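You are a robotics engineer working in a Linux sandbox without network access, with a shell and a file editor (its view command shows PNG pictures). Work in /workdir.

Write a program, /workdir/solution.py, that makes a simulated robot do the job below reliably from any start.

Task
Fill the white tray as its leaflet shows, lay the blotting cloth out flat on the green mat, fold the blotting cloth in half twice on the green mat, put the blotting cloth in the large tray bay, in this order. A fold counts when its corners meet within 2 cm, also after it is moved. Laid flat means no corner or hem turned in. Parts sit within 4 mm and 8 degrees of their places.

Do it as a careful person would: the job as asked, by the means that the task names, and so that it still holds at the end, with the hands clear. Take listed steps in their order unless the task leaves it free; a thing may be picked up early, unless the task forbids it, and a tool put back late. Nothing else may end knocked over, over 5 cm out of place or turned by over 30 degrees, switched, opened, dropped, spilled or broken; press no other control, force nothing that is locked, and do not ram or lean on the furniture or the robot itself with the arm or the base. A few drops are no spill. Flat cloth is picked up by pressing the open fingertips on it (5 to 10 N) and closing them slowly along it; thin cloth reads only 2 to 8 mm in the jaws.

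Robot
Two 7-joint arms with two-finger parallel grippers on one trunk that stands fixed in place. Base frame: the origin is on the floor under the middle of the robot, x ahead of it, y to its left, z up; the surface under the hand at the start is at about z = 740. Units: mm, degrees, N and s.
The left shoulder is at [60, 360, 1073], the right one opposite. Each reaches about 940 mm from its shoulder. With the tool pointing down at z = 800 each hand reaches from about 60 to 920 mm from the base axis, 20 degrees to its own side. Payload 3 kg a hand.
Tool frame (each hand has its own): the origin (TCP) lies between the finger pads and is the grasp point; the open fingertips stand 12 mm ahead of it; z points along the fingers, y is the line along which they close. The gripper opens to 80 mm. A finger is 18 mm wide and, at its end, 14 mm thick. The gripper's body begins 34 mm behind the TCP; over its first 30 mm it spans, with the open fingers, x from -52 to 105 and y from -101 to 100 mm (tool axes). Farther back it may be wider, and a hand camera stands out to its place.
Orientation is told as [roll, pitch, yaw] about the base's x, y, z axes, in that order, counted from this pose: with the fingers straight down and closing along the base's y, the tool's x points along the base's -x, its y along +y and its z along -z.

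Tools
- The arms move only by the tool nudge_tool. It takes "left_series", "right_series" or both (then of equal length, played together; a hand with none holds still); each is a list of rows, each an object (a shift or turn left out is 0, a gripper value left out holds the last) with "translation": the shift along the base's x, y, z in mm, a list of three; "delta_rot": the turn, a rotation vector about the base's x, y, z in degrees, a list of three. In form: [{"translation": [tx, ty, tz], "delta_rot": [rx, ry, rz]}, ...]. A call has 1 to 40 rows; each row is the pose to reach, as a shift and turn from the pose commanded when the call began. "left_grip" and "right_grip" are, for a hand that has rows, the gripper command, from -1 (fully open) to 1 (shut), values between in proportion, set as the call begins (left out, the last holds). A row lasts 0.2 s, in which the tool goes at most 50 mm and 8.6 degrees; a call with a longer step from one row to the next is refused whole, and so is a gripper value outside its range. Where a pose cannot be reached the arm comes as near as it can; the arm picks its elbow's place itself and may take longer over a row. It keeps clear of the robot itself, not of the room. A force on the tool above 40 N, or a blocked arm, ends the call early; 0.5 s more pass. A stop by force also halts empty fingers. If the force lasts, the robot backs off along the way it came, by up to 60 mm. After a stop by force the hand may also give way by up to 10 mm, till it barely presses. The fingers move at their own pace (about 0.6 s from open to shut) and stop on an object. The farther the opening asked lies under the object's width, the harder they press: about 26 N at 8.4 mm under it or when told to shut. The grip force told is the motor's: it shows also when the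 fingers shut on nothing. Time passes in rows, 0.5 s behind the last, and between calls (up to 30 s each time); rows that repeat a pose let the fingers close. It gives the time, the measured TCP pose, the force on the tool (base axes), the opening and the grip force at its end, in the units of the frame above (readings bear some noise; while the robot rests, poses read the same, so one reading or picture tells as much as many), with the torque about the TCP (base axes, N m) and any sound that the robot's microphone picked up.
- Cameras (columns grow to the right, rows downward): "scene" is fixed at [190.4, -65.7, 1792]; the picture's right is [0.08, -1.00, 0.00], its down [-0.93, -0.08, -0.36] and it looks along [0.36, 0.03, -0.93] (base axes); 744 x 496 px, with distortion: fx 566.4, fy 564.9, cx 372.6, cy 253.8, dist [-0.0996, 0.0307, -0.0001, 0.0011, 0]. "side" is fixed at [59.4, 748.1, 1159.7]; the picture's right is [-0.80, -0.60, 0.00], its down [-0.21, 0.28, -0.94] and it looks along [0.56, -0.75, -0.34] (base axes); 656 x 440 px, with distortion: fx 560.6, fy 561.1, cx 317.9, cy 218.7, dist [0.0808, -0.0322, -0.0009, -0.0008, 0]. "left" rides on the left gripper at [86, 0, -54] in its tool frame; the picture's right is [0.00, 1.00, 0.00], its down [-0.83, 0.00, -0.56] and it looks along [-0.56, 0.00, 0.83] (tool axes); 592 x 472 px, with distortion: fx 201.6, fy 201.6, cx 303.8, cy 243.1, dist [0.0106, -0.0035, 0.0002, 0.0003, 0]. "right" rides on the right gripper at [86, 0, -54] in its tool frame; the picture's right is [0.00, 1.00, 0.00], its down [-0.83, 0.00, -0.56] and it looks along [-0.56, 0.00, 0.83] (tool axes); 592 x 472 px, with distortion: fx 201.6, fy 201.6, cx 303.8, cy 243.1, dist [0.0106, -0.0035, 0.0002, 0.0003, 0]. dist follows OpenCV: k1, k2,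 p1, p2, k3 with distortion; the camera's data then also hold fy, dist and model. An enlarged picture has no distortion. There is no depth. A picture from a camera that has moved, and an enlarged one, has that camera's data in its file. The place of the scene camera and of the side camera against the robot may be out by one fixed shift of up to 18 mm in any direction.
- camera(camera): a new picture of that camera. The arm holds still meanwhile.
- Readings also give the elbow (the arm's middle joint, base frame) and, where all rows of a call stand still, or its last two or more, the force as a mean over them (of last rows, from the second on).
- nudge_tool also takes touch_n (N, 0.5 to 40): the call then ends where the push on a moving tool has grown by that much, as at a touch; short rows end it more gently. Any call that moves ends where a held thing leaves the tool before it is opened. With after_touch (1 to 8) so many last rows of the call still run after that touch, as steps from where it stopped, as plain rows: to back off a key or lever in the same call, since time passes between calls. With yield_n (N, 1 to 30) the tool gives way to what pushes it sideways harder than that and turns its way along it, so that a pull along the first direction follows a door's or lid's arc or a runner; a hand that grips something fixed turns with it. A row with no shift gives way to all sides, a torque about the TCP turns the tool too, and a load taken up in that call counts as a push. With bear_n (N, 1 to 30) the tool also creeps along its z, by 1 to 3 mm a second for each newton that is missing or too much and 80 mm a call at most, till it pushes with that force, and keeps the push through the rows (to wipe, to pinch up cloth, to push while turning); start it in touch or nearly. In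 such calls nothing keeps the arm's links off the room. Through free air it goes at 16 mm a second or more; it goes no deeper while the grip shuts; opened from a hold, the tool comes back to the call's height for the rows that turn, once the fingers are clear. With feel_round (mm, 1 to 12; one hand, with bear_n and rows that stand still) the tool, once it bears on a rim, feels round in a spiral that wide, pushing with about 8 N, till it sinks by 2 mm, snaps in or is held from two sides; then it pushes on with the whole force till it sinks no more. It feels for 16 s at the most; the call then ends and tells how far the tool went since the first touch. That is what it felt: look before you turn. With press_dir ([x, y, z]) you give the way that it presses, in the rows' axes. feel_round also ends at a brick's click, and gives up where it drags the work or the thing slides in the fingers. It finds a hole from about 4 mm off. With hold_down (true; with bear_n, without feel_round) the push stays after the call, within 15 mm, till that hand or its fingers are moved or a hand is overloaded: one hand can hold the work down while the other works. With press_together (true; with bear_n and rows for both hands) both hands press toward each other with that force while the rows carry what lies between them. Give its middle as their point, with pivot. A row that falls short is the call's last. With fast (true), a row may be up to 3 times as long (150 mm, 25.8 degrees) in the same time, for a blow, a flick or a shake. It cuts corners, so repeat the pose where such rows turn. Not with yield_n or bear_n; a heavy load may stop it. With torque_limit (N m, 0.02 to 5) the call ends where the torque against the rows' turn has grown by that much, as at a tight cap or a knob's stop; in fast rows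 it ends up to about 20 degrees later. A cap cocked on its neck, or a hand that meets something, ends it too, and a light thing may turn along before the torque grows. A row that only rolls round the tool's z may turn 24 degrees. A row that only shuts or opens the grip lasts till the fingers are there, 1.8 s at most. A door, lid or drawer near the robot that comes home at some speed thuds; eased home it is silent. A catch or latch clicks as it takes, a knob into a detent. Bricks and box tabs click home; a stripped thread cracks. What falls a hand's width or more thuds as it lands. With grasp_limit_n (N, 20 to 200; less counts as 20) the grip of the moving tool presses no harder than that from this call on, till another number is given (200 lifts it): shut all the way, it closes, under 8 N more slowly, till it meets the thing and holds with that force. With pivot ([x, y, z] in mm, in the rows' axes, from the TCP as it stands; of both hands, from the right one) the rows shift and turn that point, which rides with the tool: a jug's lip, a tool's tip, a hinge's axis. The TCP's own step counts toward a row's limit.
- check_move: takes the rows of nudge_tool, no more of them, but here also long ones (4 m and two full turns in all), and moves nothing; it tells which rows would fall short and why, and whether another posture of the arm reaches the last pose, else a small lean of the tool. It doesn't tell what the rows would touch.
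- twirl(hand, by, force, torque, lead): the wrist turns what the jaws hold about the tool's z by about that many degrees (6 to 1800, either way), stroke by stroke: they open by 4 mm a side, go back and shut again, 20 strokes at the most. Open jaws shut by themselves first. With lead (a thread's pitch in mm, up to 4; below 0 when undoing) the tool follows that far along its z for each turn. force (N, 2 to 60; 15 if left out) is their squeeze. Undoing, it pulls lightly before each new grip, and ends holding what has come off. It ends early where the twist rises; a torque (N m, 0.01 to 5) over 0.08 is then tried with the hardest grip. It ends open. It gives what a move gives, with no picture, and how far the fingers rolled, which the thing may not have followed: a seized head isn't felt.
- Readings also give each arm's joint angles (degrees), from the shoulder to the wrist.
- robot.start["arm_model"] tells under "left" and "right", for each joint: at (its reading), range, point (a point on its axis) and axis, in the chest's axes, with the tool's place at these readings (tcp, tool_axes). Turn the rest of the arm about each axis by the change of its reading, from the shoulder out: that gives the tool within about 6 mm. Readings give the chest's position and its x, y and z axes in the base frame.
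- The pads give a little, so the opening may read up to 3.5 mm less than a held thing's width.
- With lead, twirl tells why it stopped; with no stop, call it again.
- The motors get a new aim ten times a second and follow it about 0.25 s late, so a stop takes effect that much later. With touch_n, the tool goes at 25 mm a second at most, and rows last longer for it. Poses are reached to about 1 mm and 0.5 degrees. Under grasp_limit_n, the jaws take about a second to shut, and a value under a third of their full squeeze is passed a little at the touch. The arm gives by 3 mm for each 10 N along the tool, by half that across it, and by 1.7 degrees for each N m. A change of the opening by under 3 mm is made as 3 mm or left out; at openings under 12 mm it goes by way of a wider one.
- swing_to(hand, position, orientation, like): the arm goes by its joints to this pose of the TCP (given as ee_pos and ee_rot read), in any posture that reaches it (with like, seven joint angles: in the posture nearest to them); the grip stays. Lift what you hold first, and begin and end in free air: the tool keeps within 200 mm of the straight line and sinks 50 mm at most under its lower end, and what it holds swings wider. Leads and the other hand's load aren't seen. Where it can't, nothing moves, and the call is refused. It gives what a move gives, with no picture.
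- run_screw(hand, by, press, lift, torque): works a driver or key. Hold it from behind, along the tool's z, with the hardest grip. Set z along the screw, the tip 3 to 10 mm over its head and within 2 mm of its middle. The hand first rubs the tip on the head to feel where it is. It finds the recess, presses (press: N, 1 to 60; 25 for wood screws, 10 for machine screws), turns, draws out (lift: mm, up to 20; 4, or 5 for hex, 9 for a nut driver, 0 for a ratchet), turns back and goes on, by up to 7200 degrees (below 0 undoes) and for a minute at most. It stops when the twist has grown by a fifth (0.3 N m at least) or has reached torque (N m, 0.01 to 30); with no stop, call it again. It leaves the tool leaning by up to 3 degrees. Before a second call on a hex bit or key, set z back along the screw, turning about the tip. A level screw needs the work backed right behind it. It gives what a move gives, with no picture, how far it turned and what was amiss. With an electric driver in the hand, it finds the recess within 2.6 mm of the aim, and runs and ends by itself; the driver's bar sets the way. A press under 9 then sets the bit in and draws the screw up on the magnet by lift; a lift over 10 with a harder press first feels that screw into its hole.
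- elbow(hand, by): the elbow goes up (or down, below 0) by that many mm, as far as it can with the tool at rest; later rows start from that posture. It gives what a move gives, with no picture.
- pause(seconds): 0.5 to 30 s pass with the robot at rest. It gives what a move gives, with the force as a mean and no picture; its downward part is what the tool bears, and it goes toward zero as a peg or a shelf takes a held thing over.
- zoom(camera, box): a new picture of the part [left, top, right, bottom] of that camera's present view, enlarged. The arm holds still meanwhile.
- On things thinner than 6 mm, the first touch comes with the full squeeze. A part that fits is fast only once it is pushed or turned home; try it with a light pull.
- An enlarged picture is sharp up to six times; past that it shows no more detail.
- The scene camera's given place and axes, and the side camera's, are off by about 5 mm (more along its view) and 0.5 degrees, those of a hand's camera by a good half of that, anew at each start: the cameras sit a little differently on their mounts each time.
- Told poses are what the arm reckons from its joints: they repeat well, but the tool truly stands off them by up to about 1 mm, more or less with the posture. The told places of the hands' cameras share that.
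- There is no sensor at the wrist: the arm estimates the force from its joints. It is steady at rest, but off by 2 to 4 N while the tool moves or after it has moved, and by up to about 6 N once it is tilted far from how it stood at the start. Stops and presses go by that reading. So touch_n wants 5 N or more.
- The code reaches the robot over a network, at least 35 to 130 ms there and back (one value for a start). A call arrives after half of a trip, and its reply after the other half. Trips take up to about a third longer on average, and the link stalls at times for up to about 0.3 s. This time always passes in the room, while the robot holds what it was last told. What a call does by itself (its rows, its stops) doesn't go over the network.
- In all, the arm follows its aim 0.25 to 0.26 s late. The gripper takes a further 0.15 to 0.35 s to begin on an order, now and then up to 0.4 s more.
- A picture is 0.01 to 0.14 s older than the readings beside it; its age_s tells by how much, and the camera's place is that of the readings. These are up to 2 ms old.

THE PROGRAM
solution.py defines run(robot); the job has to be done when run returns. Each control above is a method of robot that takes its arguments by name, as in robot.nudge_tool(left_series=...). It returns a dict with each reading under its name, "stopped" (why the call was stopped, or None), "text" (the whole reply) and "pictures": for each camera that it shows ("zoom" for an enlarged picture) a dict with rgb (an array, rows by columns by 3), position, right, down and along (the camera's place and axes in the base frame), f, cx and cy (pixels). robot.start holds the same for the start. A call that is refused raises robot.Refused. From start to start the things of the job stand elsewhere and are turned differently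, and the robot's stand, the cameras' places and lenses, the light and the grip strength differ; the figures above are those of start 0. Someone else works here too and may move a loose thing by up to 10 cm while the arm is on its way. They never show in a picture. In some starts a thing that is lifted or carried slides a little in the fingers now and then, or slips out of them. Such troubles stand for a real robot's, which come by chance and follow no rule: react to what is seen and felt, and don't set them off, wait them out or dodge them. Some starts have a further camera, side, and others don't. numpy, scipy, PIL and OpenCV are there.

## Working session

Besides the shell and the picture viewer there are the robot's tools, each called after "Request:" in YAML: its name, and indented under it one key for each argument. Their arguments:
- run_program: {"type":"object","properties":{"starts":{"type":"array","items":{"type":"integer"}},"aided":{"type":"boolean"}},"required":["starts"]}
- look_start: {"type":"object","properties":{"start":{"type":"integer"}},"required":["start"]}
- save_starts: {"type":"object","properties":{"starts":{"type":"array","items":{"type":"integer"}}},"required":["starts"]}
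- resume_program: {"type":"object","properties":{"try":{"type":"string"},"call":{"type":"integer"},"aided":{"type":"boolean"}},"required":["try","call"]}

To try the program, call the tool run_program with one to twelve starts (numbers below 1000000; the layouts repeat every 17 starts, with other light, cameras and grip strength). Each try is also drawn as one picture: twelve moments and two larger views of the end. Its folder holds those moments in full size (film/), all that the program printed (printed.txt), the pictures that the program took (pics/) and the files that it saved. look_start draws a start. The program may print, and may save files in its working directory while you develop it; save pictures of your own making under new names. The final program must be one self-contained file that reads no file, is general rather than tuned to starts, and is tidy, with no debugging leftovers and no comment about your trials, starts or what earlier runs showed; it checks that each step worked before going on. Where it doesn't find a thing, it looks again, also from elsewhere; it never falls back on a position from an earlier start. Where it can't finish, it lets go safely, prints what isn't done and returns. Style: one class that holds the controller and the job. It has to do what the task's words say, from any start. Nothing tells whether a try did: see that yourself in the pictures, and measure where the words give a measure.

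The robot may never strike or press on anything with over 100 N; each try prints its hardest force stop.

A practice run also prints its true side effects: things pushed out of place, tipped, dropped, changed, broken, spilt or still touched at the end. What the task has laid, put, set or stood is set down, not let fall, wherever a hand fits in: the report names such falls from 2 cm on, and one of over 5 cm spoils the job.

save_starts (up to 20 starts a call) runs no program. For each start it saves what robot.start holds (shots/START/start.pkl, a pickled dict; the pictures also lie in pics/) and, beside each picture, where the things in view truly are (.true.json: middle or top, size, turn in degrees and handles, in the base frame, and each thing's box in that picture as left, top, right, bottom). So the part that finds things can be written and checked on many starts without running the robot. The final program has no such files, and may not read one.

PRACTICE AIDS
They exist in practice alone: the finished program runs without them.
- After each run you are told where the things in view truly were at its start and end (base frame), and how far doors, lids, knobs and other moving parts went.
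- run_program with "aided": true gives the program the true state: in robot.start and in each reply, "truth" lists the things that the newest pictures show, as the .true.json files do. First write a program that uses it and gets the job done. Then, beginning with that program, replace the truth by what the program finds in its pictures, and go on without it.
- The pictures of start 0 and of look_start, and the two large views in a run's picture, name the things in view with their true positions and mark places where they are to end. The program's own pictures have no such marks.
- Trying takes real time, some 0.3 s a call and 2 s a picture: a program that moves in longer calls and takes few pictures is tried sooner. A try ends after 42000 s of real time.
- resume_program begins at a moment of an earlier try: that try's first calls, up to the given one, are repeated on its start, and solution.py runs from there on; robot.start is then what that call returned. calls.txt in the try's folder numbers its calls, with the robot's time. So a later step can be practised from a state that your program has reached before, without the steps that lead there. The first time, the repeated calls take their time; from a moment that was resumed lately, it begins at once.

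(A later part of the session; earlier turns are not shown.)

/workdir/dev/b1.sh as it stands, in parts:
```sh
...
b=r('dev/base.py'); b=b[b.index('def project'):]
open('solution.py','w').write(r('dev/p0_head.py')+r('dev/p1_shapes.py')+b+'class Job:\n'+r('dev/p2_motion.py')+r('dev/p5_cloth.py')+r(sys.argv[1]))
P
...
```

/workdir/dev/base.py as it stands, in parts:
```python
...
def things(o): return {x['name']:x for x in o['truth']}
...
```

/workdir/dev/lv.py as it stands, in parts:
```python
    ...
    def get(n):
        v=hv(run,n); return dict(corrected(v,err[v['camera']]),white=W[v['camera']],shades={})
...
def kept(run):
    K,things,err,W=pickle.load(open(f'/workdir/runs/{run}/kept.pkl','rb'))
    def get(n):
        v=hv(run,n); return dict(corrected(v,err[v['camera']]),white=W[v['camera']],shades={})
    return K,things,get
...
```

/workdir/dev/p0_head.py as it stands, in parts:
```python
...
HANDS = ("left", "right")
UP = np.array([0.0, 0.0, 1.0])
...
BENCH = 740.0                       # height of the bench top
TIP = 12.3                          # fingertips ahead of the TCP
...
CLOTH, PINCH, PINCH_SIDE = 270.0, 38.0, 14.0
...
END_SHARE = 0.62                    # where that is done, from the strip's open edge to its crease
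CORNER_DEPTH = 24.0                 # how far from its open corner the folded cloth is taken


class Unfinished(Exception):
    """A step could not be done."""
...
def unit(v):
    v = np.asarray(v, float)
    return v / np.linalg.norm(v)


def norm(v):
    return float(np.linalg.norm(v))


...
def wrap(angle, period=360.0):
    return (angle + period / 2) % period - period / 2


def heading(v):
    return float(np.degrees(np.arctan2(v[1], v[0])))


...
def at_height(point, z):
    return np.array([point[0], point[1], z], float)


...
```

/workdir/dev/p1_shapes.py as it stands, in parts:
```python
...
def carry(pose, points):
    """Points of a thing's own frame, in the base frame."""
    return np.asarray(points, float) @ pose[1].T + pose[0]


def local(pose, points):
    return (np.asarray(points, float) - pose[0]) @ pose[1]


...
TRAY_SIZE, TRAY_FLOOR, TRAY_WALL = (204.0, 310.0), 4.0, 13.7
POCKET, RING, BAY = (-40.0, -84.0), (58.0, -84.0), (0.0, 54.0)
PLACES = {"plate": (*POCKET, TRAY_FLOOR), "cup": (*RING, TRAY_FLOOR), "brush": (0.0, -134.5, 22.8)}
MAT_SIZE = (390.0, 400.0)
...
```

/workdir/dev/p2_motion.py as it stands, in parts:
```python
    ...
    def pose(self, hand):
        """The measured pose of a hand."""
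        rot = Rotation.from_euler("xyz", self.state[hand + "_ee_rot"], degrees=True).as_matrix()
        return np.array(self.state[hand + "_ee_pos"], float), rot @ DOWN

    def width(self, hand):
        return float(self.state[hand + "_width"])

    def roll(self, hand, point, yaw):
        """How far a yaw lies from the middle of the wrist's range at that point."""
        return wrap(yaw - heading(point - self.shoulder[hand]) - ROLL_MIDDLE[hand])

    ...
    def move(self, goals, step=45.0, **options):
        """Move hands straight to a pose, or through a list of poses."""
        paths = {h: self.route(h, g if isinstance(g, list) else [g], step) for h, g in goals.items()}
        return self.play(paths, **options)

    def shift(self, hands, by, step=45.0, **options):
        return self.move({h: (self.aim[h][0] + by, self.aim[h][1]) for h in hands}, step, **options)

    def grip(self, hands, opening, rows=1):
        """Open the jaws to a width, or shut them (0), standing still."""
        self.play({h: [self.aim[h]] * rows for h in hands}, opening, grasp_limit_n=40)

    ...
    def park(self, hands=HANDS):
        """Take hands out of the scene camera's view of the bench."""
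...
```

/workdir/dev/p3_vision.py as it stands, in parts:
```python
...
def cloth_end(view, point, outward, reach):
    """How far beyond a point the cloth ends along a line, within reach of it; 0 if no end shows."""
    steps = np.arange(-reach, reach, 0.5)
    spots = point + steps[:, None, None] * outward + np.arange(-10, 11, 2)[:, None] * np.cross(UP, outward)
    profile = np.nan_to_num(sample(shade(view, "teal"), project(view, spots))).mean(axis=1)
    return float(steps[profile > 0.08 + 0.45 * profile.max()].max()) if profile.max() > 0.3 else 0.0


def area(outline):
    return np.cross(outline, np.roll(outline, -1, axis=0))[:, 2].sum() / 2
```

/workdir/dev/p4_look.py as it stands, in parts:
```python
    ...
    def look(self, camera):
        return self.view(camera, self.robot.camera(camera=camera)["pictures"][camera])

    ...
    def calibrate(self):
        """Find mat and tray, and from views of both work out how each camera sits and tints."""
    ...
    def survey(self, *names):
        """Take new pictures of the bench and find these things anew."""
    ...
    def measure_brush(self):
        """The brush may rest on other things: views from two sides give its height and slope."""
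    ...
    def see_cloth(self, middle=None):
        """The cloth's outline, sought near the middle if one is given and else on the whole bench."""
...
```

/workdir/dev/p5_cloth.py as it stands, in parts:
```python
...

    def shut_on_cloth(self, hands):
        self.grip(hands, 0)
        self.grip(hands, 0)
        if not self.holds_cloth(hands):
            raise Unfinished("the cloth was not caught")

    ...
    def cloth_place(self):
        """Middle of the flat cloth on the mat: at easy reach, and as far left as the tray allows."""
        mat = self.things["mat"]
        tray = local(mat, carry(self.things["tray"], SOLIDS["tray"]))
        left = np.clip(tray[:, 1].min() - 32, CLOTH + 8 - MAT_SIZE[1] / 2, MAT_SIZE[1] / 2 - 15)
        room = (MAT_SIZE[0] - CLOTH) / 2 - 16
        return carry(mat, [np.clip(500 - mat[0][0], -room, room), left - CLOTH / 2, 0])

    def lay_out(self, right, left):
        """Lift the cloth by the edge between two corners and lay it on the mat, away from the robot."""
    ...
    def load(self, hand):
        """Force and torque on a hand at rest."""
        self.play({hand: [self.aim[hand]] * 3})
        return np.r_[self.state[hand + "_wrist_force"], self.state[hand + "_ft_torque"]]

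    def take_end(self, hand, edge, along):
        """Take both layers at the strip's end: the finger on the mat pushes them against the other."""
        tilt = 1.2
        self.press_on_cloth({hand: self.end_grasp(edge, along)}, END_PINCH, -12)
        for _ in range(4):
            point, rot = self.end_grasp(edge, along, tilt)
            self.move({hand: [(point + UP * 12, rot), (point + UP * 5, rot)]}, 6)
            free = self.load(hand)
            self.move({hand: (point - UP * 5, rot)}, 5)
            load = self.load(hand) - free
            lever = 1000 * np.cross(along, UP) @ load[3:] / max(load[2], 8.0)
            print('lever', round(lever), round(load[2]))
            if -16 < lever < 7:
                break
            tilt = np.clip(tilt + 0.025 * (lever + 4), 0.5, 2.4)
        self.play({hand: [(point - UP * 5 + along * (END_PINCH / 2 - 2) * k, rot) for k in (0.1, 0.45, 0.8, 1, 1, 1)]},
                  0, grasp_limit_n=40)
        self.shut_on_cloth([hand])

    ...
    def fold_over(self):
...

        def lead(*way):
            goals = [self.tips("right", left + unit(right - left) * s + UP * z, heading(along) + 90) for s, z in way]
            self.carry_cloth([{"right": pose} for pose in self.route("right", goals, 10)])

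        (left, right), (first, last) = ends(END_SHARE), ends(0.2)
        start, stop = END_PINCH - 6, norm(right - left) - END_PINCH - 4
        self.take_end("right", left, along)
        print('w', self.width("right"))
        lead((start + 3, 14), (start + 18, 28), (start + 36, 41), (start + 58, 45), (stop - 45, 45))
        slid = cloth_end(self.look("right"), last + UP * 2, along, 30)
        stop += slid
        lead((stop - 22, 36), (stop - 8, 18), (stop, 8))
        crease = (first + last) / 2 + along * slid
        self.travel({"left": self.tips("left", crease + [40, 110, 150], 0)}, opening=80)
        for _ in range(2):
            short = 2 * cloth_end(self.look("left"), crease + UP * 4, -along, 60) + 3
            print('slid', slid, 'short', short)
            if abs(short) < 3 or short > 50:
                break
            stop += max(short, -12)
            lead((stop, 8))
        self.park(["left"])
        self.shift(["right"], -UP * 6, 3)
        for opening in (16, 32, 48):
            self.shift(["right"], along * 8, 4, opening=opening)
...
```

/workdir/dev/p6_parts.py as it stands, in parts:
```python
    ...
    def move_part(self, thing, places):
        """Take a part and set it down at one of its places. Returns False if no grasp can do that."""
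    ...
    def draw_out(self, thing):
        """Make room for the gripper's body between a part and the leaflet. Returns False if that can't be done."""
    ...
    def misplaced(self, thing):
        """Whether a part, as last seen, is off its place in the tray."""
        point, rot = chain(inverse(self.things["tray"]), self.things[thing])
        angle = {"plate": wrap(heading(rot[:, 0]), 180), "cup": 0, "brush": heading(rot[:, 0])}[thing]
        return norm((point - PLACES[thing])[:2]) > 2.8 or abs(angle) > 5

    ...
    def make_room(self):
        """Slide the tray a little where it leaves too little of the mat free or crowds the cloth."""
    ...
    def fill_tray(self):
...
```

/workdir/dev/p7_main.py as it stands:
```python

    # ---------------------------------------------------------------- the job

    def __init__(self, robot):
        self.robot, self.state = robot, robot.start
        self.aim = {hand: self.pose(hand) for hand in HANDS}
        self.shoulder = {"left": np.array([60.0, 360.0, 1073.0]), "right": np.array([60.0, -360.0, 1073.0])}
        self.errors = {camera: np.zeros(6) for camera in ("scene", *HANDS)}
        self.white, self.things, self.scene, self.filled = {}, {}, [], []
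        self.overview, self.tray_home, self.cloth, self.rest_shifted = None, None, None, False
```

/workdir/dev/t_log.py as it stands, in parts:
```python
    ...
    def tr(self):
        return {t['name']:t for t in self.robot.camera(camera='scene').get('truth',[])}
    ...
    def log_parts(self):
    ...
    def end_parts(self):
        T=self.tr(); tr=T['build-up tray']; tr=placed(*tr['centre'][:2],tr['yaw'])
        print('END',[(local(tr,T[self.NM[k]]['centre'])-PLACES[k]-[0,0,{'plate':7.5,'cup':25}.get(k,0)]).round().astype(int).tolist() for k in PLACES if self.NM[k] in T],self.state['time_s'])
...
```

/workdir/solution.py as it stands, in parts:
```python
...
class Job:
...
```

```bash
cd /workdir; cat dev/p6_parts.py; cat dev/lv.py dev/tail.py dev/emb.py dev/t_fill.py
```

```text
    # ---------------------------------------------------------------- planning grasps

    def obstacles(self, *but):
        return np.vstack([carry(pose, SOLIDS[name]) for name, pose in self.things.items()
                          if name in SOLIDS and name not in but])

    @staticmethod
    def room(pose, opening, points):
        """The gripper's clearance at a pose and on its way down to it."""
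        gaps = [clearance((pose[0] + UP * rise, pose[1]), opening, points) for rise in (0, 20)]
        return min(gaps + [lowest(pose, opening)[1] - BENCH - 12])

    def strain(self, hand, pose):
        """What it costs the arm to hold a pose; infinite where it can't."""
        if not self.reaches(hand, pose):
            return np.inf
        yaw, lean = yaw_and_lean(pose[1])
        return (0.1 * norm(lean) + 0.05 * max(0, abs(self.roll(hand, pose[0], yaw)) - 90)
                + 0.1 * max(0, 15 - self.spare_reach(hand, pose)))

    def grasps(self, thing):
        """Ways to take a part, each as its cost, the gripper's pose and the part's pose in the gripper."""
        pose = self.things[thing]
        offsets, spins, rolls = {
            "plate": ((0, -10, 10, -18, 18), (0, 180), (0,)),
            "cup": ((0,), range(0, 360, 15), (0,)),
            "brush": (range(-50, 41, 10), (0, 180), (0, -4, 4, -8, 8, -12, 12, -18, 18))}[thing]
        for offset, spin, pitch, roll in product(offsets, spins, (0, -8, 8, -16, 16, -24, 24), rolls):
            yaw = heading(pose[1][:, 0]) + spin
            rot = tool_rot(yaw, (pitch * toward(yaw) + roll * toward(yaw + 90))[:2])
            if thing == "brush":
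                tcp = carry(pose, [offset, 0, 0]) - (TIP - 7) * rot[:, 2]
                shallow = max(0.0, BENCH - 0.7 - lowest((tcp, rot), 12)[0])
                tcp, axis = tcp - shallow * rot[:, 2], pose[1][:, 0]
                across = unit(np.cross(axis, rot[:, 2]))
                part = pose[0], np.c_[axis, across, np.cross(axis, across)]
                cost = 0.004 * (offset - 5) ** 2 + 0.2 * abs(roll) + 2 * shallow if shallow < 4 else np.inf
            else:
                point = carry(pose, [offset, 0, 8.5 if thing == "plate" else 24])
                tcp = point - TIP * rot[:, 2]
                tcp = tcp + UP * (point[2] - lowest((tcp, rot), 0)[0])
                part = pose if thing == "plate" else placed(*pose[0][:2], yaw, pose[0][2])
                cost = 0.2 * abs(offset)
            if cost < np.inf:
                yield cost + 0.1 * abs(pitch), (tcp, rot), chain(inverse((tcp, rot)), part)

    def places(self, thing):
        """The poses in which a part sits in the tray as the leaflet shows."""
        spins = {"plate": (0, 180), "cup": range(0, 360, 15), "brush": (0,)}[thing]
        return [chain(self.things["tray"], (np.array(PLACES[thing]), turn(UP * spin))) for spin in spins]

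    def spare_places(self, thing):
        """Free spots on the mat, to put a part down for a while."""
        spots = carry(self.things["mat"], list(product((-80, 0, 80), (80, 20, -40, -100), [4.5 * (thing == "brush")])))
        free = [spot for spot in spots if np.linalg.norm((self.obstacles(thing) - spot)[:, :2], axis=1).min() > 110]
        return [(spot, turn(UP * yaw)) for spot in free[:4] for yaw in range(0, 360, 45)]

    def plan(self, thing, places):
        """The best hand, gripper pose, hold and place (by its number) to move a part; None if there is none."""
        points, picks, best = self.obstacles(thing), [], (np.inf, None)
        for cost, pose, held in self.grasps(thing):
            costs = {hand: cost + self.strain(hand, pose) for hand in HANDS}
            if min(costs.values()) == np.inf:
                continue
            gap = min(self.room(pose, JAWS[thing][1], points), clearance(pose, JAWS[thing][0], points))
            if gap > 0.5:
                picks += [(costs[hand] + max(0, 6 - gap), hand, pose, held) for hand in HANDS]
        for cost, hand, pose, held in sorted(picks, key=lambda pick: pick[0]):
            for number, place in enumerate(places):
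                end = chain(place, inverse(held))
                total = cost + self.strain(hand, end) + 0.004 * norm(turn_vector(end[1] @ pose[1].T))
                if total < best[0] and (gap := self.room((end[0] + UP * 3, end[1]), JAWS[thing][2], points)) > 0.5:
                    total += max(0, 3 - gap)
                    best = min(best, (total, (hand, pose, held, number)), key=lambda option: option[0])
        return best[1]

    # ---------------------------------------------------------------- moving parts

    def hover(self, hand, thing, pose, opening, height):
        """Stand over a pose at a thing and look; returns the pose set right by what the hand sees."""
        fixed = chain(inverse(self.things[thing]), pose)
        self.park([other(hand)])
        self.travel({hand: (at_height(pose[0], BENCH + height), pose[1])}, opening=opening)
        if not self.still_there(self.look(hand), thing):
            raise Unfinished(f"the {thing} has been moved")
        return pose if thing == "brush" else chain(self.things[thing], fixed)

    def lower(self, hand, pose):
        """Go down to a pose, gently at the end; returns how far short of it something stopped the hand."""
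        if self.move({hand: [(at_height(pose[0], self.aim[hand][0][2]), pose[1]), (pose[0] + UP * 14, pose[1])]}, 14):
            self.move({hand: pose}, 4, touch_n=7)
        return self.pose(hand)[0][2] - pose[0][2]

    def holds(self, hand, thing):
        return -5 < self.width(hand) - JAWS[thing][0] < 3.5

    def carry_part(self, hand, thing, held, goal):
        """Carry a part to a pose of the gripper, as low as the things in the way allow."""
        start, points = self.aim[hand], self.obstacles(thing)
        low, high = SOLIDS[thing].min(axis=0) - 10, SOLIDS[thing].max(axis=0) + [10, 10, 100]
        shares = np.linspace(0, 1, 17)
        for rise, late in product((0, 15, 35, 60, 110), (1, 2.5)):
            ends = [(at_height(point, max(start[0][2], goal[0][2]) + rise), rot) for point, rot in (start, goal)]
            path = [(a[0], b[1]) for a, b in zip(self.between(hand, *ends, ease(shares)),
                                                 self.between(hand, *ends, ease(shares) ** late))]
            inside = (local(chain(pose, held), points) for pose in path[3:])
            if (all(clearance(pose, JAWS[thing][0], points) > 8 for pose in path[3:])
                    and not any(((low < near) & (near < high)).all(axis=1).any() for near in inside)):
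                break
        short = norm(goal[0] - start[0]) < 10 and norm(turn_vector(goal[1] @ start[1].T)) < 5
        if not self.move({hand: goal if short else path + [goal]}, 30) or not self.holds(hand, thing):
            raise Unfinished(f"the {thing} left the fingers")

    def line_up(self, hand, thing, held, places, number):
        """Lift a part and bring it over its place; returns the gripper's pose for setting it down."""
        self.shift([hand], UP * 32, 8)
        for height in (30, 30, 110, 30, 110, 30):
            goal = chain(places(thing)[number], inverse(held))
            self.carry_part(hand, thing, held, (goal[0] + UP * height, goal[1]))
            self.things[thing] = chain(self.pose(hand), held)
            with suppress(Unfinished):
                if places != self.places or self.still_there(self.look(hand), "tray") and height == 30:
                    return chain(places(thing)[number], inverse(held))
        raise Unfinished("the tray was lost from sight")

    def move_part(self, thing, places):
        """Take a part and set it down at one of its places. Returns False if no grasp can do that."""
        plan = self.plan(thing, places(thing))
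        if plan is None:
            return False
        hand, pose, held, number = plan
        pose = self.hover(hand, thing, pose, JAWS[thing][1], 85 if thing == "cup" else 60)
        if self.lower(hand, pose) > 3:
            raise Unfinished(f"something lies in the way to the {thing}")
        self.grip([hand], 0)
        try:
            if not self.holds(hand, thing):
                raise Unfinished(f"the {thing} was not caught")
            pose = self.line_up(hand, thing, held, places, number)
        finally:
            self.grip([hand], 0)
            if self.holds(hand, thing):
                self.lower(hand, (pose[0] + UP * (thing == "plate"), pose[1]))
            self.things[thing] = chain(pose, held)
            self.grip([hand], max(JAWS[thing][2], self.width(hand) + 6), 3)
            self.shift([hand], UP * 45, 12)
        return True

    def rake(self, thing, pull, spots, opening):
        """Draw a thing along, the fingertips behind it at the best of the spots (point, distance, cost)."""
        points, others, options = self.obstacles(), self.obstacles(thing, "leaflet"), []
        for (spot, distance, cost), hand, pitch, gap in product(spots, HANDS, range(0, 25, 4), (11, 13, 16, 20)):
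            rot = tool_rot(heading(-pull), -pull[:2] * pitch)
            tcp = spot - pull * gap - TIP * rot[:, 2]
            pose = tcp + UP * (spot[2] - lowest((tcp, rot), opening)[0]), rot
            by = pull * (gap - 9 + max(12, distance))
            room = min(self.room(pose, opening, points), clearance((pose[0] + by, rot), opening, others))
            if room > 0.3:
                options.append((cost + self.strain(hand, pose) + 2 * max(0, 4 - room), hand, pose, by))
        cost, hand, pose, by = min(options, key=lambda option: option[0], default=(np.inf,) * 4)
        if cost == np.inf:
            return False
        if self.lower(hand, self.hover(hand, thing, pose, opening, 60)) > 3:
            raise Unfinished(f"the fingers did not get behind the {thing}")
        self.shift([hand], by, 4)
        self.shift([hand], -pull * 3 + UP * 45, 12)
        return True

    def shift_rest(self):
        """Draw the brush rest a little toward the robot, once only. Returns whether it did."""
        if self.rest_shifted:
            return False
        rest = self.things["rest"]
        pull = rest[1][:, 1] * -np.sign(rest[1][:, 1] @ self.things["leaflet"][1][:, 0])
        self.rest_shifted = self.rake("rest", pull, [(rest[0] - pull * 15 + UP * 12, 38, 0)], 80)
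        return self.rest_shifted

    def draw_out(self, thing):
        """Make room for the gripper's body between a part and the leaflet. Returns False if that can't be done."""
        pose, leaflet = self.things[thing], self.things["leaflet"]
        pull = -leaflet[1][:, 0]
        if thing != "brush":
            behind = pose[0] - pull * ((pose[0] - carry(pose, SOLIDS[thing])) @ pull).max()
            return self.rake(thing, pull, [(behind + UP * 8, 84 + local(leaflet, pose[0])[0], 0)], 30)
        others, spots, least = local(leaflet, self.obstacles("brush", "leaflet")), [], np.inf
        for s in range(-50, 51, 5):
            spot = carry(pose, [s, 0, 0])
            swept = line((s - 14 if s > 0 else -85, 0, 0), (85 if s > 0 else s + 14, 0, 0))[:, :3]
            ahead, beside, _ = (local(leaflet, carry(pose, swept))[:, None] - others).T
            free = ahead[(np.abs(beside) < 6) & (ahead > 0)].min(initial=200) - 26
            wanted = 74 + local(leaflet, spot)[0]
            least = min(least, wanted - free)
            spots.append((spot - pull * 4.5 - UP * min(6.0, spot[2] - BENCH - 1.5), min(wanted, free),
                          0.03 * abs(s) + 0.3 * max(0, wanted - free)))
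        return least > 18 and self.shift_rest() or self.rake("brush", pull, spots, 0) or self.shift_rest()

    def brush_over_plate(self):
        """Heights over the bench of those points of the brush that lie within the plate's outline."""
        brush = local(self.things["plate"], carry(self.things["brush"], SOLIDS["brush"]))
        return brush[(np.abs(brush[:, :2]) < [42, 27]).all(axis=1), 2]

    def misplaced(self, thing):
        """Whether a part, as last seen, is off its place in the tray."""
        point, rot = chain(inverse(self.things["tray"]), self.things[thing])
        angle = {"plate": wrap(heading(rot[:, 0]), 180), "cup": 0, "brush": heading(rot[:, 0])}[thing]
        return norm((point - PLACES[thing])[:2]) > 2.8 or abs(angle) > 5

    def fetch(self, thing):
        """One step toward getting a part into the tray."""
        if thing == "plate" and len(self.brush_over_plate()):
            self.measure_brush()
            if (self.brush_over_plate() > 16).any():
                return self.move_part("brush", self.spare_places) or self.draw_out("brush")
        if thing == "brush":
            self.measure_brush()
        on_mat = (np.abs(local(self.things["mat"], self.things[thing][0])[:2]) < 130).all()
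        return (self.move_part(thing, self.places) or not on_mat and self.move_part(thing, self.spare_places)
                or self.draw_out(thing))

    def make_room(self):
        """Slide the tray a little where it leaves too little of the mat free or crowds the cloth."""
        tray, home = self.things["tray"], self.tray_home
        edge = np.vstack([self.obstacles("tray", *self.filled), self.cloth])[::3]
        rim = rectangle(*TRAY_SIZE, 0, step=400)[:, :3]

        def cost(pose):
            free = local(self.things["mat"], carry(pose, rim))[:, 1].min() + MAT_SIZE[1] / 2
            gap = beyond_tray(pose, edge).min()
            shift, spin = norm(pose[0] - tray[0]), norm(turn_vector(pose[1] @ tray[1].T))
            return max(0, 318 - free) + 2 * max(0, 18 - gap) + 0.1 * shift + 0.3 * spin + 5 * (shift + spin > 0)

        goals = [(home[0] + [0, dy, 0], turn(UP * spin) @ home[1])
                 for dy in range(-44, 45, 4) for spin in range(-20, 21, 5)]
        goal, options = min([tray] + goals, key=cost), []
        if goal is tray:
            return
        for (u, v, yaw), spin, hand in product(((0, 153, 0), (100, 60, 90), (-100, 60, 90)), (0, 180), HANDS):
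            hold = np.array([u, v, TIP + 6.5]), tool_rot(yaw + spin)
            start, end = chain(tray, hold), chain(goal, hold)
            options.append((self.strain(hand, start) + self.strain(hand, end) - 0.05 * norm(end[0] - start[0])
                            + max(0, 5 - self.room(start, 24, self.obstacles("tray"))), hand, hold))
        _, hand, hold = min(options, key=lambda option: option[0])
        if self.lower(hand, self.hover(hand, "tray", chain(tray, hold), 24, 70)) > 3:
            raise Unfinished("the fingers did not get over the tray's wall")
        self.grip([hand], 0)
        self.move({hand: chain(goal, hold)}, 6)
        self.grip([hand], 24, 3)
        self.shift([hand], UP * 45, 15)
        self.remember("tray", goal)
        self.tray_home = home

    def fill_tray(self):
        for thing in PLACES:
            for _ in range(12):
                if not self.misplaced(thing):
                    break
                try:
                    if not self.fetch(thing):
                        raise Unfinished(f"no way to take the {thing} was found")
                except Unfinished as trouble:
                    print(f"Trying again: {trouble}.")
                self.survey("tray", "leaflet", "rest", *(part for part in PLACES if part not in self.filled))
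            else:
                raise Unfinished(f"the {thing} is not in its place")
            self.filled.append(thing)
# offline: rebuild views of a run from its saved pictures (uncorrected cameras)
exec(open('/workdir/dev/offv.py').read())
import json,glob
def pv(run,n,white=None):
    f=glob.glob(f'/workdir/runs/{run}/pics/{n:03d}_*.png')[0]; c=json.load(open(f[:-4]+'.json')); c['rgb']=cv2.imread(f)[:,:,::-1]
    return mkview({'pic':c},white=white or [c['rgb'].mean()]*3)
def hv(run,n):
    """view of a saved picture with the mount of a hand camera and finger masks"""
    f=glob.glob(f'/workdir/runs/{run}/pics/{n:03d}_*.png')[0]; c=json.load(open(f[:-4]+'.json')); c['rgb']=cv2.imread(f)[:,:,::-1]
    cam=f[:-4].split('_')[-1]; v=mkview({'pic':c},white=[c['rgb'].mean()]*3)
    if cam in HANDS:
        M=np.array([[0,1,0],[-.83,0,-.56],[-.56,0,.83]]).T; v['mount']=np.c_[c['right'],c['down'],c['along']]@np.linalg.inv(M); v['camera']=cam; v['hidden'][425:]=True
    return v
def calib(run,tray,mat):
    ns=sorted(int(f.split('/')[-1][:3]) for f in glob.glob(f'/workdir/runs/{run}/pics/*.png') if not f.split('/')[-1].startswith('000'))
    V=[hv(run,n) for n in ns[1:9]]
    err,P=fit_cameras(V,{'mat':placed(*mat,0),'tray':placed(*tray)},{c:np.zeros(6) for c in ('scene','left','right')}); W={}
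    for v in (V[0],V[3],V[-1]):
        v=corrected(v,err[v['camera']]); W[v['camera']]=np.median(sample(v['rgb'],project(v,carry(P['tray'],rectangle(100,100,4,BAY)[:,:3]))[None])[0],axis=0)*BENCH_TO_TRAY
    def get(n):
        v=hv(run,n); return dict(corrected(v,err[v['camera']]),white=W[v['camera']],shades={})
    return get
def kept(run):
    K,things,err,W=pickle.load(open(f'/workdir/runs/{run}/kept.pkl','rb'))
    def get(n):
        v=hv(run,n); return dict(corrected(v,err[v['camera']]),white=W[v['camera']],shades={})
    return K,things,get
def corners(outline):
    ways = np.array([[-1, 1, 0], [-1, -1, 0], [1, -1, 0], [1, 1, 0]])
    return np.array([outline[np.argmax(outline @ way)] + way * 0.7 for way in ways])
# tail.py out cols width run kind idx... : montage of the idx-th (from end, negative) pictures
import sys,glob,subprocess
out,cols,w=sys.argv[1:4]; files=[]
for spec in sys.argv[4:]:
    run,kind,idx=spec.split(':'); L=sorted(glob.glob(f'/workdir/runs/{run}/pics/*_{kind}.png')); files+=[L[int(i)] for i in idx.split(',')]
subprocess.run(['python3','/workdir/dev/mont.py',out,cols,w]+files)
import sys,pickle,base64,zlib
S=[]
for run in sys.argv[1:]:
    d=pickle.load(open(f'/workdir/runs/{run}/job.pkl','rb')); d['key']=list(d.pop('overview')['position']); S.append(d)
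open('/workdir/dev/t_emb.py','w').write(f'''    def restore(self):
        import pickle,base64,zlib
        S=pickle.loads(zlib.decompress(base64.b64decode({base64.b64encode(zlib.compress(pickle.dumps(S)))!r})))
        self.overview=self.robot.camera(camera='scene')['pictures']['scene']
        self.__dict__.update(min(S,key=lambda d:norm(np.subtract(d['key'],self.overview['position']))))
''')
    def run(self):
        import traceback
        self.log_parts()
        try:
            self.calibrate(); self.survey('tray','leaflet','rest',*PLACES); self.see_cloth(); self.make_room(); self.survey('tray'); self.fill_tray()
        except Exception as e:
            print(traceback.format_exc()[-400:] if not isinstance(e,Unfinished) else e)
        self.end_parts()
```

```bash
cd /workdir; cat > /tmp/a.py <<'E'
exec(open('/workdir/dev/lv.py').read())
np.set_printoptions(suppress=True,precision=0,linewidth=200)
for f in sorted(glob.glob('/workdir/runs/04[3-7]*/kept.pkl')):
    K=pickle.load(open(f,'rb'))[0]
    for tag,o,t in K:
        ways = np.array([[-1, 1, 0], [-1, -1, 0], [1, -1, 0], [1, 1, 0]]); idx=[np.argmax(o@w) for w in ways]; C=o[idx]
        ang=[]
        for i in idx:
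            a,b=o[i-36]-o[i],o[(i+36)%len(o)]-o[i]; ang.append(np.degrees(np.arccos(unit(a)@unit(b))))
        sides=np.linalg.norm(C-np.roll(C,-1,0),axis=1)+1.4
        print(f.split('/')[-2][2:],tag,t.get('lies_open'),sides,np.array(ang),round(area(o)/270**2,3),round(area(o)/area(C),3))
E
python3 /tmp/a.py; python3 - <<'E'
import pickle
K=pickle.load(open('/workdir/runs/047_start0/kept.pkl','rb'))[0]
print(K[0][2])
E
```

```text
3_start0 flat 0.9 [262. 271. 263. 247.] [104.  92.  93.  85.] 0.926 1.006
3_start0 strip 0.51 [269. 134. 277. 147.] [107.  92.  85.  92.] 0.525 1.017
3_start0 packet 0.26 [128. 146. 124. 141.] [ 87. 110.  84. 118.] 0.261 1.084
4_start0 flat 0.98 [261. 270. 281. 269.] [107.  90.  88.  88.] 1.008 1.018
4_start0 flat 0.93 [263. 273. 263. 266.] [104.  92.  90.  71.] 0.95 0.987
4_start0 strip 0.49 [275. 137. 275. 133.] [95. 90. 87. 90.] 0.5 0.999
4_start0 loose 0.26 [138. 138. 132. 140.] [88. 93. 85. 93.] 0.25 0.993
4_start0 packet 0.26 [136. 140. 129. 138.] [ 88.  92. 113.  93.] 0.252 1.023
4_start11 flat 0.99 [264. 271. 277. 266.] [101.  92.  90.  92.] 1.004 1.019
4_start11 flat 0.97 [263. 272. 267. 270.] [101.  93.  90.  73.] 0.985 1.011
4_start11 strip 0.51 [275. 137. 279. 133.] [101.  88.  87.  92.] 0.511 1.013
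4_start11 loose 0.34 [208. 137. 139. 151.] [108.  88.  87. 126.] 0.335 1.059
4_start11 packet 0.34 [208. 137. 138. 150.] [105.  85.  85. 125.] 0.336 1.071
4_start2 flat 0.98 [261. 270. 276. 264.] [114.  93.  92.  92.] 1.006 1.034
4_start2 flat 1.0 [263. 271. 277. 263.] [113.  92.  90.  99.] 1.013 1.038
4_start2 strip 0.51 [271. 136. 279. 135.] [106.  90.  84.  92.] 0.512 1.017
4_start2 loose 0.27 [140. 134. 139. 142.] [88. 92. 85. 93.] 0.258 0.995
4_start2 packet 0.26 [137. 135. 139. 141.] [88. 92. 87. 93.] 0.258 1.004
4_start4 flat 0.98 [264. 271. 282. 271.] [95. 93. 87. 90.] 1.016 1.013
4_start4 flat 0.95 [265. 273. 275. 272.] [96. 93. 85. 90.] 0.987 0.988
4_start4 strip 0.5 [280. 136. 279. 134.] [92. 88. 85. 90.] 0.515 1.009
4_start4 loose 0.24 [137. 137. 132. 142.] [90. 95. 88. 90.] 0.25 0.992
4_start4 packet 0.27 [138. 140. 139. 141.] [88. 93. 85. 92.] 0.258 0.987
5_start0 packet 0.29 [140. 137. 146. 139.] [95. 92. 89. 93.] 0.271 1.02
5_start0 packet 0.29 [141. 137. 147. 138.] [93. 90. 85. 93.] 0.27 1.019
6_start11 packet 0.26 [134. 135. 139. 141.] [92. 93. 88. 92.] 0.255 1.004
6_start11 packet 0.26 [133. 138. 139. 141.] [93. 95. 87. 90.] 0.256 1.004
7_start0 packet 0.3 [148. 138. 154. 137.] [88. 90. 87. 98.] 0.284 1.017
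7_start0 bay 0.34 [226. 110. 165. 133.] [ 90. 104. 101. 136.] 0.335 1.09
{'name': 'blotting cloth', 'centre': [492.0, -351.0, 742.0], 'corners': [[561.0, -431.0, 746.0], [560.0, -278.0, 743.0], [423.0, -279.0, 747.0], [424.0, -427.0, 741.0]], 'top_z': 755.0, 'own_corners': [[426.0, -429.0, 742.0], [424.0, -427.0, 741.0], [435.0, -399.0, 747.0], [433.0, -405.0, 743.0]], 'lies_open': 0.3}
```

```bash
cd /workdir; python3 - <<'E'
import re
p='dev/p3_vision.py'; s=open(p).read()
s=s.replace("steps[profile > 0.08 + 0.45 * profile.max()].max()) if profile.max() > 0.3","steps[profile > 0.22].max()) if profile.max() > 0.3")
s=s.replace('''def area(outline):''','''def corner_angle(outline, corner):
    """The angle that an outline makes at a corner, over 25 mm of both edges."""
    outline = np.roll(outline, -np.linalg.norm(outline - corner, axis=1).argmin(), axis=0)
    return abs(wrap(heading(outline[36] - outline[0]) - heading(outline[-36] - outline[0])))


def area(outline):''')
open(p,'w').write(s)
p='dev/p1_shapes.py'; s=open(p).read()
s=s.replace("POCKET, RING, BAY = (-40.0, -84.0), (58.0, -84.0), (0.0, 54.0)\n","POCKET, RING, BAY, BAY_SIZE = (-40.0, -84.0), (58.0, -84.0), (0.0, 54.0), (196.0, 194.0)\n")
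open(p,'w').write(s)
p='dev/p6_parts.py'; s=open(p).read()
i=s.index("    def fill_tray(self):")
s=s[:i]+'''    def fill_tray(self):
        """Bring each part to its place, looking at the bench again after every move."""
        self.filled = []
        self.survey("tray", "leaflet", "rest", *PLACES)
        for thing in PLACES:
            for _ in range(12):
                if not self.misplaced(thing):
                    break
                self.attempt(self.fetch, thing)
                self.survey("tray", "leaflet", "rest", *(part for part in PLACES if part not in self.filled))
            else:
                raise Unfinished(f"the {thing} is not in its place")
            self.filled.append(thing)
'''
s=s.replace('''                return self.move_part("brush", self.spare_places) or self.draw_out("brush")
        if thing == "brush":
            self.measure_brush()
        on_mat = (np.abs(local(self.things["mat"], self.things[thing][0])[:2]) < 130).all()
        return (self.move_part(thing, self.places) or not on_mat and self.move_part(thing, self.spare_places)
                or self.draw_out(thing))
''','''                if self.move_part("brush", self.spare_places) or self.draw_out("brush"):
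                    return
                raise Unfinished("no way to take the brush off the plate was found")
        if thing == "brush":
            self.measure_brush()
        on_mat = (np.abs(local(self.things["mat"], self.things[thing][0])[:2]) < 130).all()
        if not (self.move_part(thing, self.places) or not on_mat and self.move_part(thing, self.spare_places)
                or self.draw_out(thing)):
            raise Unfinished(f"no way to take the {thing} was found")
''')
open(p,'w').write(s)
p='dev/p7_main.py'; s=open(p).read()
s+='''        self.troubles = (Unfinished, robot.Refused)

    def let_go(self):
        """Set down on the mat what cloth the hands still hold, and take them away."""
        self.aim = {hand: self.pose(hand) for hand in HANDS}
        hands = [hand for hand in self.at_cloth if 0.8 < self.width(hand) < 20]
        self.at_cloth = []
        if hands:
            middle = np.mean([self.aim[hand][0] for hand in hands], axis=0)
            if middle[2] > BENCH + 80:
                self.shift(hands, at_height(self.cloth_place(), middle[2]) - middle - [60, 0, 0], 15)
            height = middle[2] - BENCH - TIP - 12
            self.shift(hands, [height / 2, 0, -height], 10)
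            self.grip(hands, 50, 3)
        self.park()

    def attempt(self, step, *arguments):
        """Try a step; where it goes wrong, say so and let go."""
        try:
            return step(*arguments)
        except self.troubles as trouble:
            print(f"Trying again: {trouble}.")
            self.let_go()
            return None

    def cloth_stage(self):
        """What the cloth's outline shows: 1 flat, 2 folded once, 3 folded twice, 4 in the bay, 0 none of these."""
        corners = np.array(self.corners(self.cloth))
        sides = np.linalg.norm(corners - np.roll(corners, -1, axis=0), axis=1)
        if (np.abs(local(self.things["tray"], self.cloth)[:, :2] - BAY) < np.divide(BAY_SIZE, 2) + 5).all():
            return 4
        if (np.abs(local(self.things["mat"], self.cloth)[:, :2]) > np.divide(MAT_SIZE, 2) + 5).any():
            return 0
        if area(self.cloth) > 0.975 * CLOTH ** 2 and all(corner_angle(self.cloth, c) < 125 for c in corners):
            return 1
        if (np.abs(sides - [CLOTH, CLOTH / 2] * 2) < 16).all():
            return 2
        return 3 if (np.abs(sides - CLOTH / 2) < 24).all() else 0

    def spread_cloth(self):
        """Lay the cloth out by its right edge, or by its far one if it lies on the mat."""
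        self.make_room()
        _, near_right, far_right, far_left = self.corners(self.cloth)
        if local(self.things["mat"], near_right)[1] > 60:
            self.lay_out(near_right, far_right)
        else:
            self.lay_out(far_right, far_left)

    def stow_cloth(self):
        """Lay the cloth out, fold it twice and put it away, choosing each step by how the cloth lies."""
        steps = self.spread_cloth, self.fold_across, self.fold_over, self.put_away
        self.see_cloth()
        for _ in range(12):
            self.attempt(steps[self.stage])
            self.see_cloth(carry(self.things["tray"], [*BAY, 0]) if self.stage == 3 else self.cloth_place())
            seen = self.cloth_stage()
            self.stage = seen if seen <= self.stage + 1 else 0
            if self.stage == len(steps):
                return
        raise Unfinished("the cloth did not lie as it should")

    def run(self):
        try:
            self.calibrate()
            self.fill_tray()
            self.stow_cloth()
            self.fill_tray()
        except self.troubles as trouble:
            with suppress(*self.troubles):
                self.let_go()
            left = [f"put the {part} in the tray" for part in PLACES if part not in self.filled]
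            print(f"Stopped: {trouble}. Not done: {', '.join(left + CLOTH_STEPS[self.stage:])}.")
        else:
            print("Done: the tray is filled and the folded cloth lies in its large bay.")
'''
s=s.replace("        self.troubles =","        self.at_cloth, self.stage = [], 0\n        self.troubles =")
open(p,'w').write(s)
p='dev/p0_head.py'; s=open(p).read()
s=s.replace('''is taken

''','''is taken
CLOTH_STEPS = ["lay the cloth out flat", "fold it once", "fold it a second time", "put it in the bay"]

''',1)
open(p,'w').write(s)
p='dev/p5_cloth.py'; s=open(p).read()
s=s.replace('''    def shut_on_cloth(self, hands):
''','''    def shut_on_cloth(self, hands):
        self.at_cloth = list(hands)
''')
s=s.replace('''            print('lever', round(lever), round(load[2]))
''','''            print('lv', round(lever), end=' ')
''')
s=s.replace('''        print('w', self.width("right"))
        lead((start + 3, 14), (start + 18, 28), (start + 36, 41), (start + 58, 45), (stop - 45, 45))
''','''        print('w', self.width("right"), end=' ')
        lead((start + 3, 14), (start + 18, 28), (start + 36, 41), (start + 58, 45))
        print('trail', cloth_end(self.look("right"), first + UP * 2, -along, 70), end=' ')
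        lead((stop - 45, 45))
''')
s=s.replace('''-along, 60) + 3
''','''-along, 60) + 6
''')
s=s.replace("print('slid', slid, 'short', short)","print('slid', slid, 'short', short, end=' ')")
open(p,'w').write(s)
E
cat > dev/t_emb.py <<'E'
E
cat > dev/t_all.py <<'E'
    def rep(self,tag):
        import pickle
        t=self.tr().get('blotting cloth'); K=np.array(self.corners(self.cloth))
        I=lambda a:str(np.round(a).astype(int).tolist()).replace(' ','')
        self.kept=getattr(self,'kept',[])+[(tag,self.cloth,t)]; pickle.dump((self.kept,self.things,self.errors,self.white),open('kept.pkl','wb')); pickle.dump({k:getattr(self,k) for k in ('things','errors','white','overview','tray_home','filled')},open('job.pkl','wb'))
        seen=I([norm(K[i]-K[(i+1)%4]) for i in range(4)])
        if t is None: return print('S',tag,seen)
        C=np.array(t['own_corners'],float); D=np.linalg.norm(C[:,None]-C,axis=2)
        if self.stage==0:
            print('S',tag,t['lies_open'],round(area(self.cloth)/270**2,3),I([corner_angle(self.cloth,c) for c in K]),'z',t['top_z'])
            self.order=[int(np.argmin(np.linalg.norm(C-K[i],axis=1))) for i in (1,2,3,0)]
        elif self.stage==1:
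            C=C[self.order]; print('S',tag,I(C[1]-C[0]),I(C[2]-C[3]),seen)
        else:
            C=C[self.order]; print('S',tag,'GAP',round(D.max()),I(C[1:]-C[0]),seen,t['top_z'])
    def stage_log(self):
        s=self._cs(); self.rep(s); return s
    def play(self,paths,opening=None,**o):
        r=self._play(paths,opening,**o)
        if not r and 'touch_n' not in o:
            import inspect
            print('STOP',[f.function for f in inspect.stack()[1:5] if f.function not in('move','shift','w')],str(self.state['stopped'])[:40],self.state['time_s'])
        return r
    def run(self):
        import traceback
        self.log_parts()
        self._cs=self.cloth_stage; self.cloth_stage=self.stage_log
        try: self._run()
        except Exception as e: print(traceback.format_exc()[-500:])
        self.end_parts()
E
cat > dev/mk.sh <<'E'
#!/bin/bash
# mk.sh [test file]: build solution.py; the test file is appended inside the class (overrides)
cd /workdir/dev
{ cat p0_head.py p1_shapes.py p3_vision.py; echo 'class Job:'; cat p2_motion.py p4_look.py p6_parts.py p5_cloth.py p7_main.py; [ -n "$1" ] && { echo '    _run, _play = run, play'; cat t_log.py t_emb.py; for f in "$@"; do cat ../$f; done; }; printf '\n\ndef run(robot):\n    Job(robot).run()\n'; } > ../solution.py
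cd ..; python3 -m py_compile solution.py && wc -l solution.py
E
bash dev/mk.sh dev/t_all.py; python3 -m pyflakes solution.py 2>/dev/null | head; cat dev/t_dry.py | head -50
```

```text
1498 solution.py

    def __init__(self, robot):
        self.robot, self.state = robot, robot.start
        self.aim = {h: self.pose(h) for h in HANDS}
        self.shoulder = {"left":np.array([60,360,1073.]),"right":np.array([60,-360,1073.])}
        self.log=[]
    def rec(self,tag):
        self.log.append(dict(tag=tag,short='would meet' in self.state['text'],**{h:(self.state[h+'_joint angles'],self.pose(h),self.aim[h]) for h in HANDS}))
    def slow(self,steps,tag,n=2):
        for i in range(0,len(steps),n):
            part=steps[i:i+n]
            self.play({h:[s[h] for s in part] for h in part[0]}); self.rec(tag)
            if self.log[-1]['short']: print(tag,i,'short'); return False
        return True
    def run(self):
        import pickle
        self.rec('start'); self.park(); self.rec('park')
        Z=UP*40
        near,far=np.array([398,106,740.])+Z,np.array([655,98,740.])+Z
        along = unit(far - near)
        angle, inward = heading(along), np.cross(UP, along)
        spots = {"right": near + along * PINCH_SIDE, "left": far - along * PINCH_SIDE}
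        for hand, yaw in (("right", angle), ("left", angle + 180)):
            p = self.level_tips(hand, spots[hand] + inward * (PINCH / 2 + 5), yaw, PINCH)
            path=self.route(hand,[(at_height(p[0],930),p[1]),p],48)
            self.slow([{hand:q} for q in path],'go'+hand,3)
        pivot=self.aim['right'][0]-UP*TIP
        self.slow([self.pair(pivot+toward(angle)*115+UP*z,angle,230) for z in range(10,200,15)],'up',1)
        self.slow([self.pair(pivot+toward(angle)*115,angle,230)],'down')
        self.slow([self.pair(pivot+toward(a)*115,a,230) for a in range(5,91,5)],'turn')
        self.slow([self.pair(pivot+toward(90)*115+UP*z,90,230) for z in range(20,281,20)],'lift',3)
        m=pivot+toward(90)*115+UP*280
        self.slow([self.pair(m+(np.array([380,-400,m[2]])-m)*k,90,230) for k in np.arange(1,25)/24],'across',3)
        self.slow([self.pair(np.array([380+240*k,-400,m[2]-280*k]),90,230) for k in np.arange(1,13)/12],'lay',3)
        self.slow([self.pair(np.array([620-340*k,-400,m[2]-280]),90,230) for k in np.arange(1,18)/17],'back',2)
        self.slow([self.pair(np.array([520,-400,m[2]-280]),90,230)],'fwd',2)
        self.slow([self.pair(np.array([520,-400,m[2]-280]),90,s) for s in range(220,100,-10)],'close',1)
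        self.slow([self.pair(np.array([520,-400,m[2]-280]),90,230)],'fwd',2)
        self.park(); self.rec('park')
        for h,like in (('left',[-45,-30,0,140,0,70,-45]),('right',[45,-30,0,140,0,70,45])):
            try:
                self.state=self.robot.swing_to(hand=h,position=self.state[h+'_ee_pos'],orientation=self.state[h+'_ee_rot'],like=like); self.rec('swing'); print(self.state['time_s'])
            except self.robot.Refused as e: print(e)
        pickle.dump(self.log,open('log.pkl','wb'))
def run(robot): Job(robot).run()
```

```bash
cd /workdir; python3 - <<'E'
p='dev/p7_main.py'; s=open(p).read()
s=s.replace("        self.make_room()\n","        if self.make_room():\n            self.see_cloth()\n")
open(p,'w').write(s)
p='dev/p6_parts.py'; s=open(p).read()
s=s.replace("        if goal is tray:\n            return\n","        if goal is tray:\n            return False\n")
s=s.replace("        self.tray_home = home\n","        self.tray_home = home\n        return True\n")
s=s.replace('''or crowds the cloth."""''','''or crowds the cloth; True if it did."""''')
open(p,'w').write(s)
E
sed -i 's/for i in (1,2,3,0)\]/for i in (2,1,0,3)]/' dev/t_all.py; bash dev/mk.sh dev/t_all.py; python3 -c "import pyflakes"
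```

```text
1500 solution.py
Traceback (most recent call last):
  File "<string>", line 1, in <module>
    import pyflakes
ModuleNotFoundError: No module named 'pyflakes'
```

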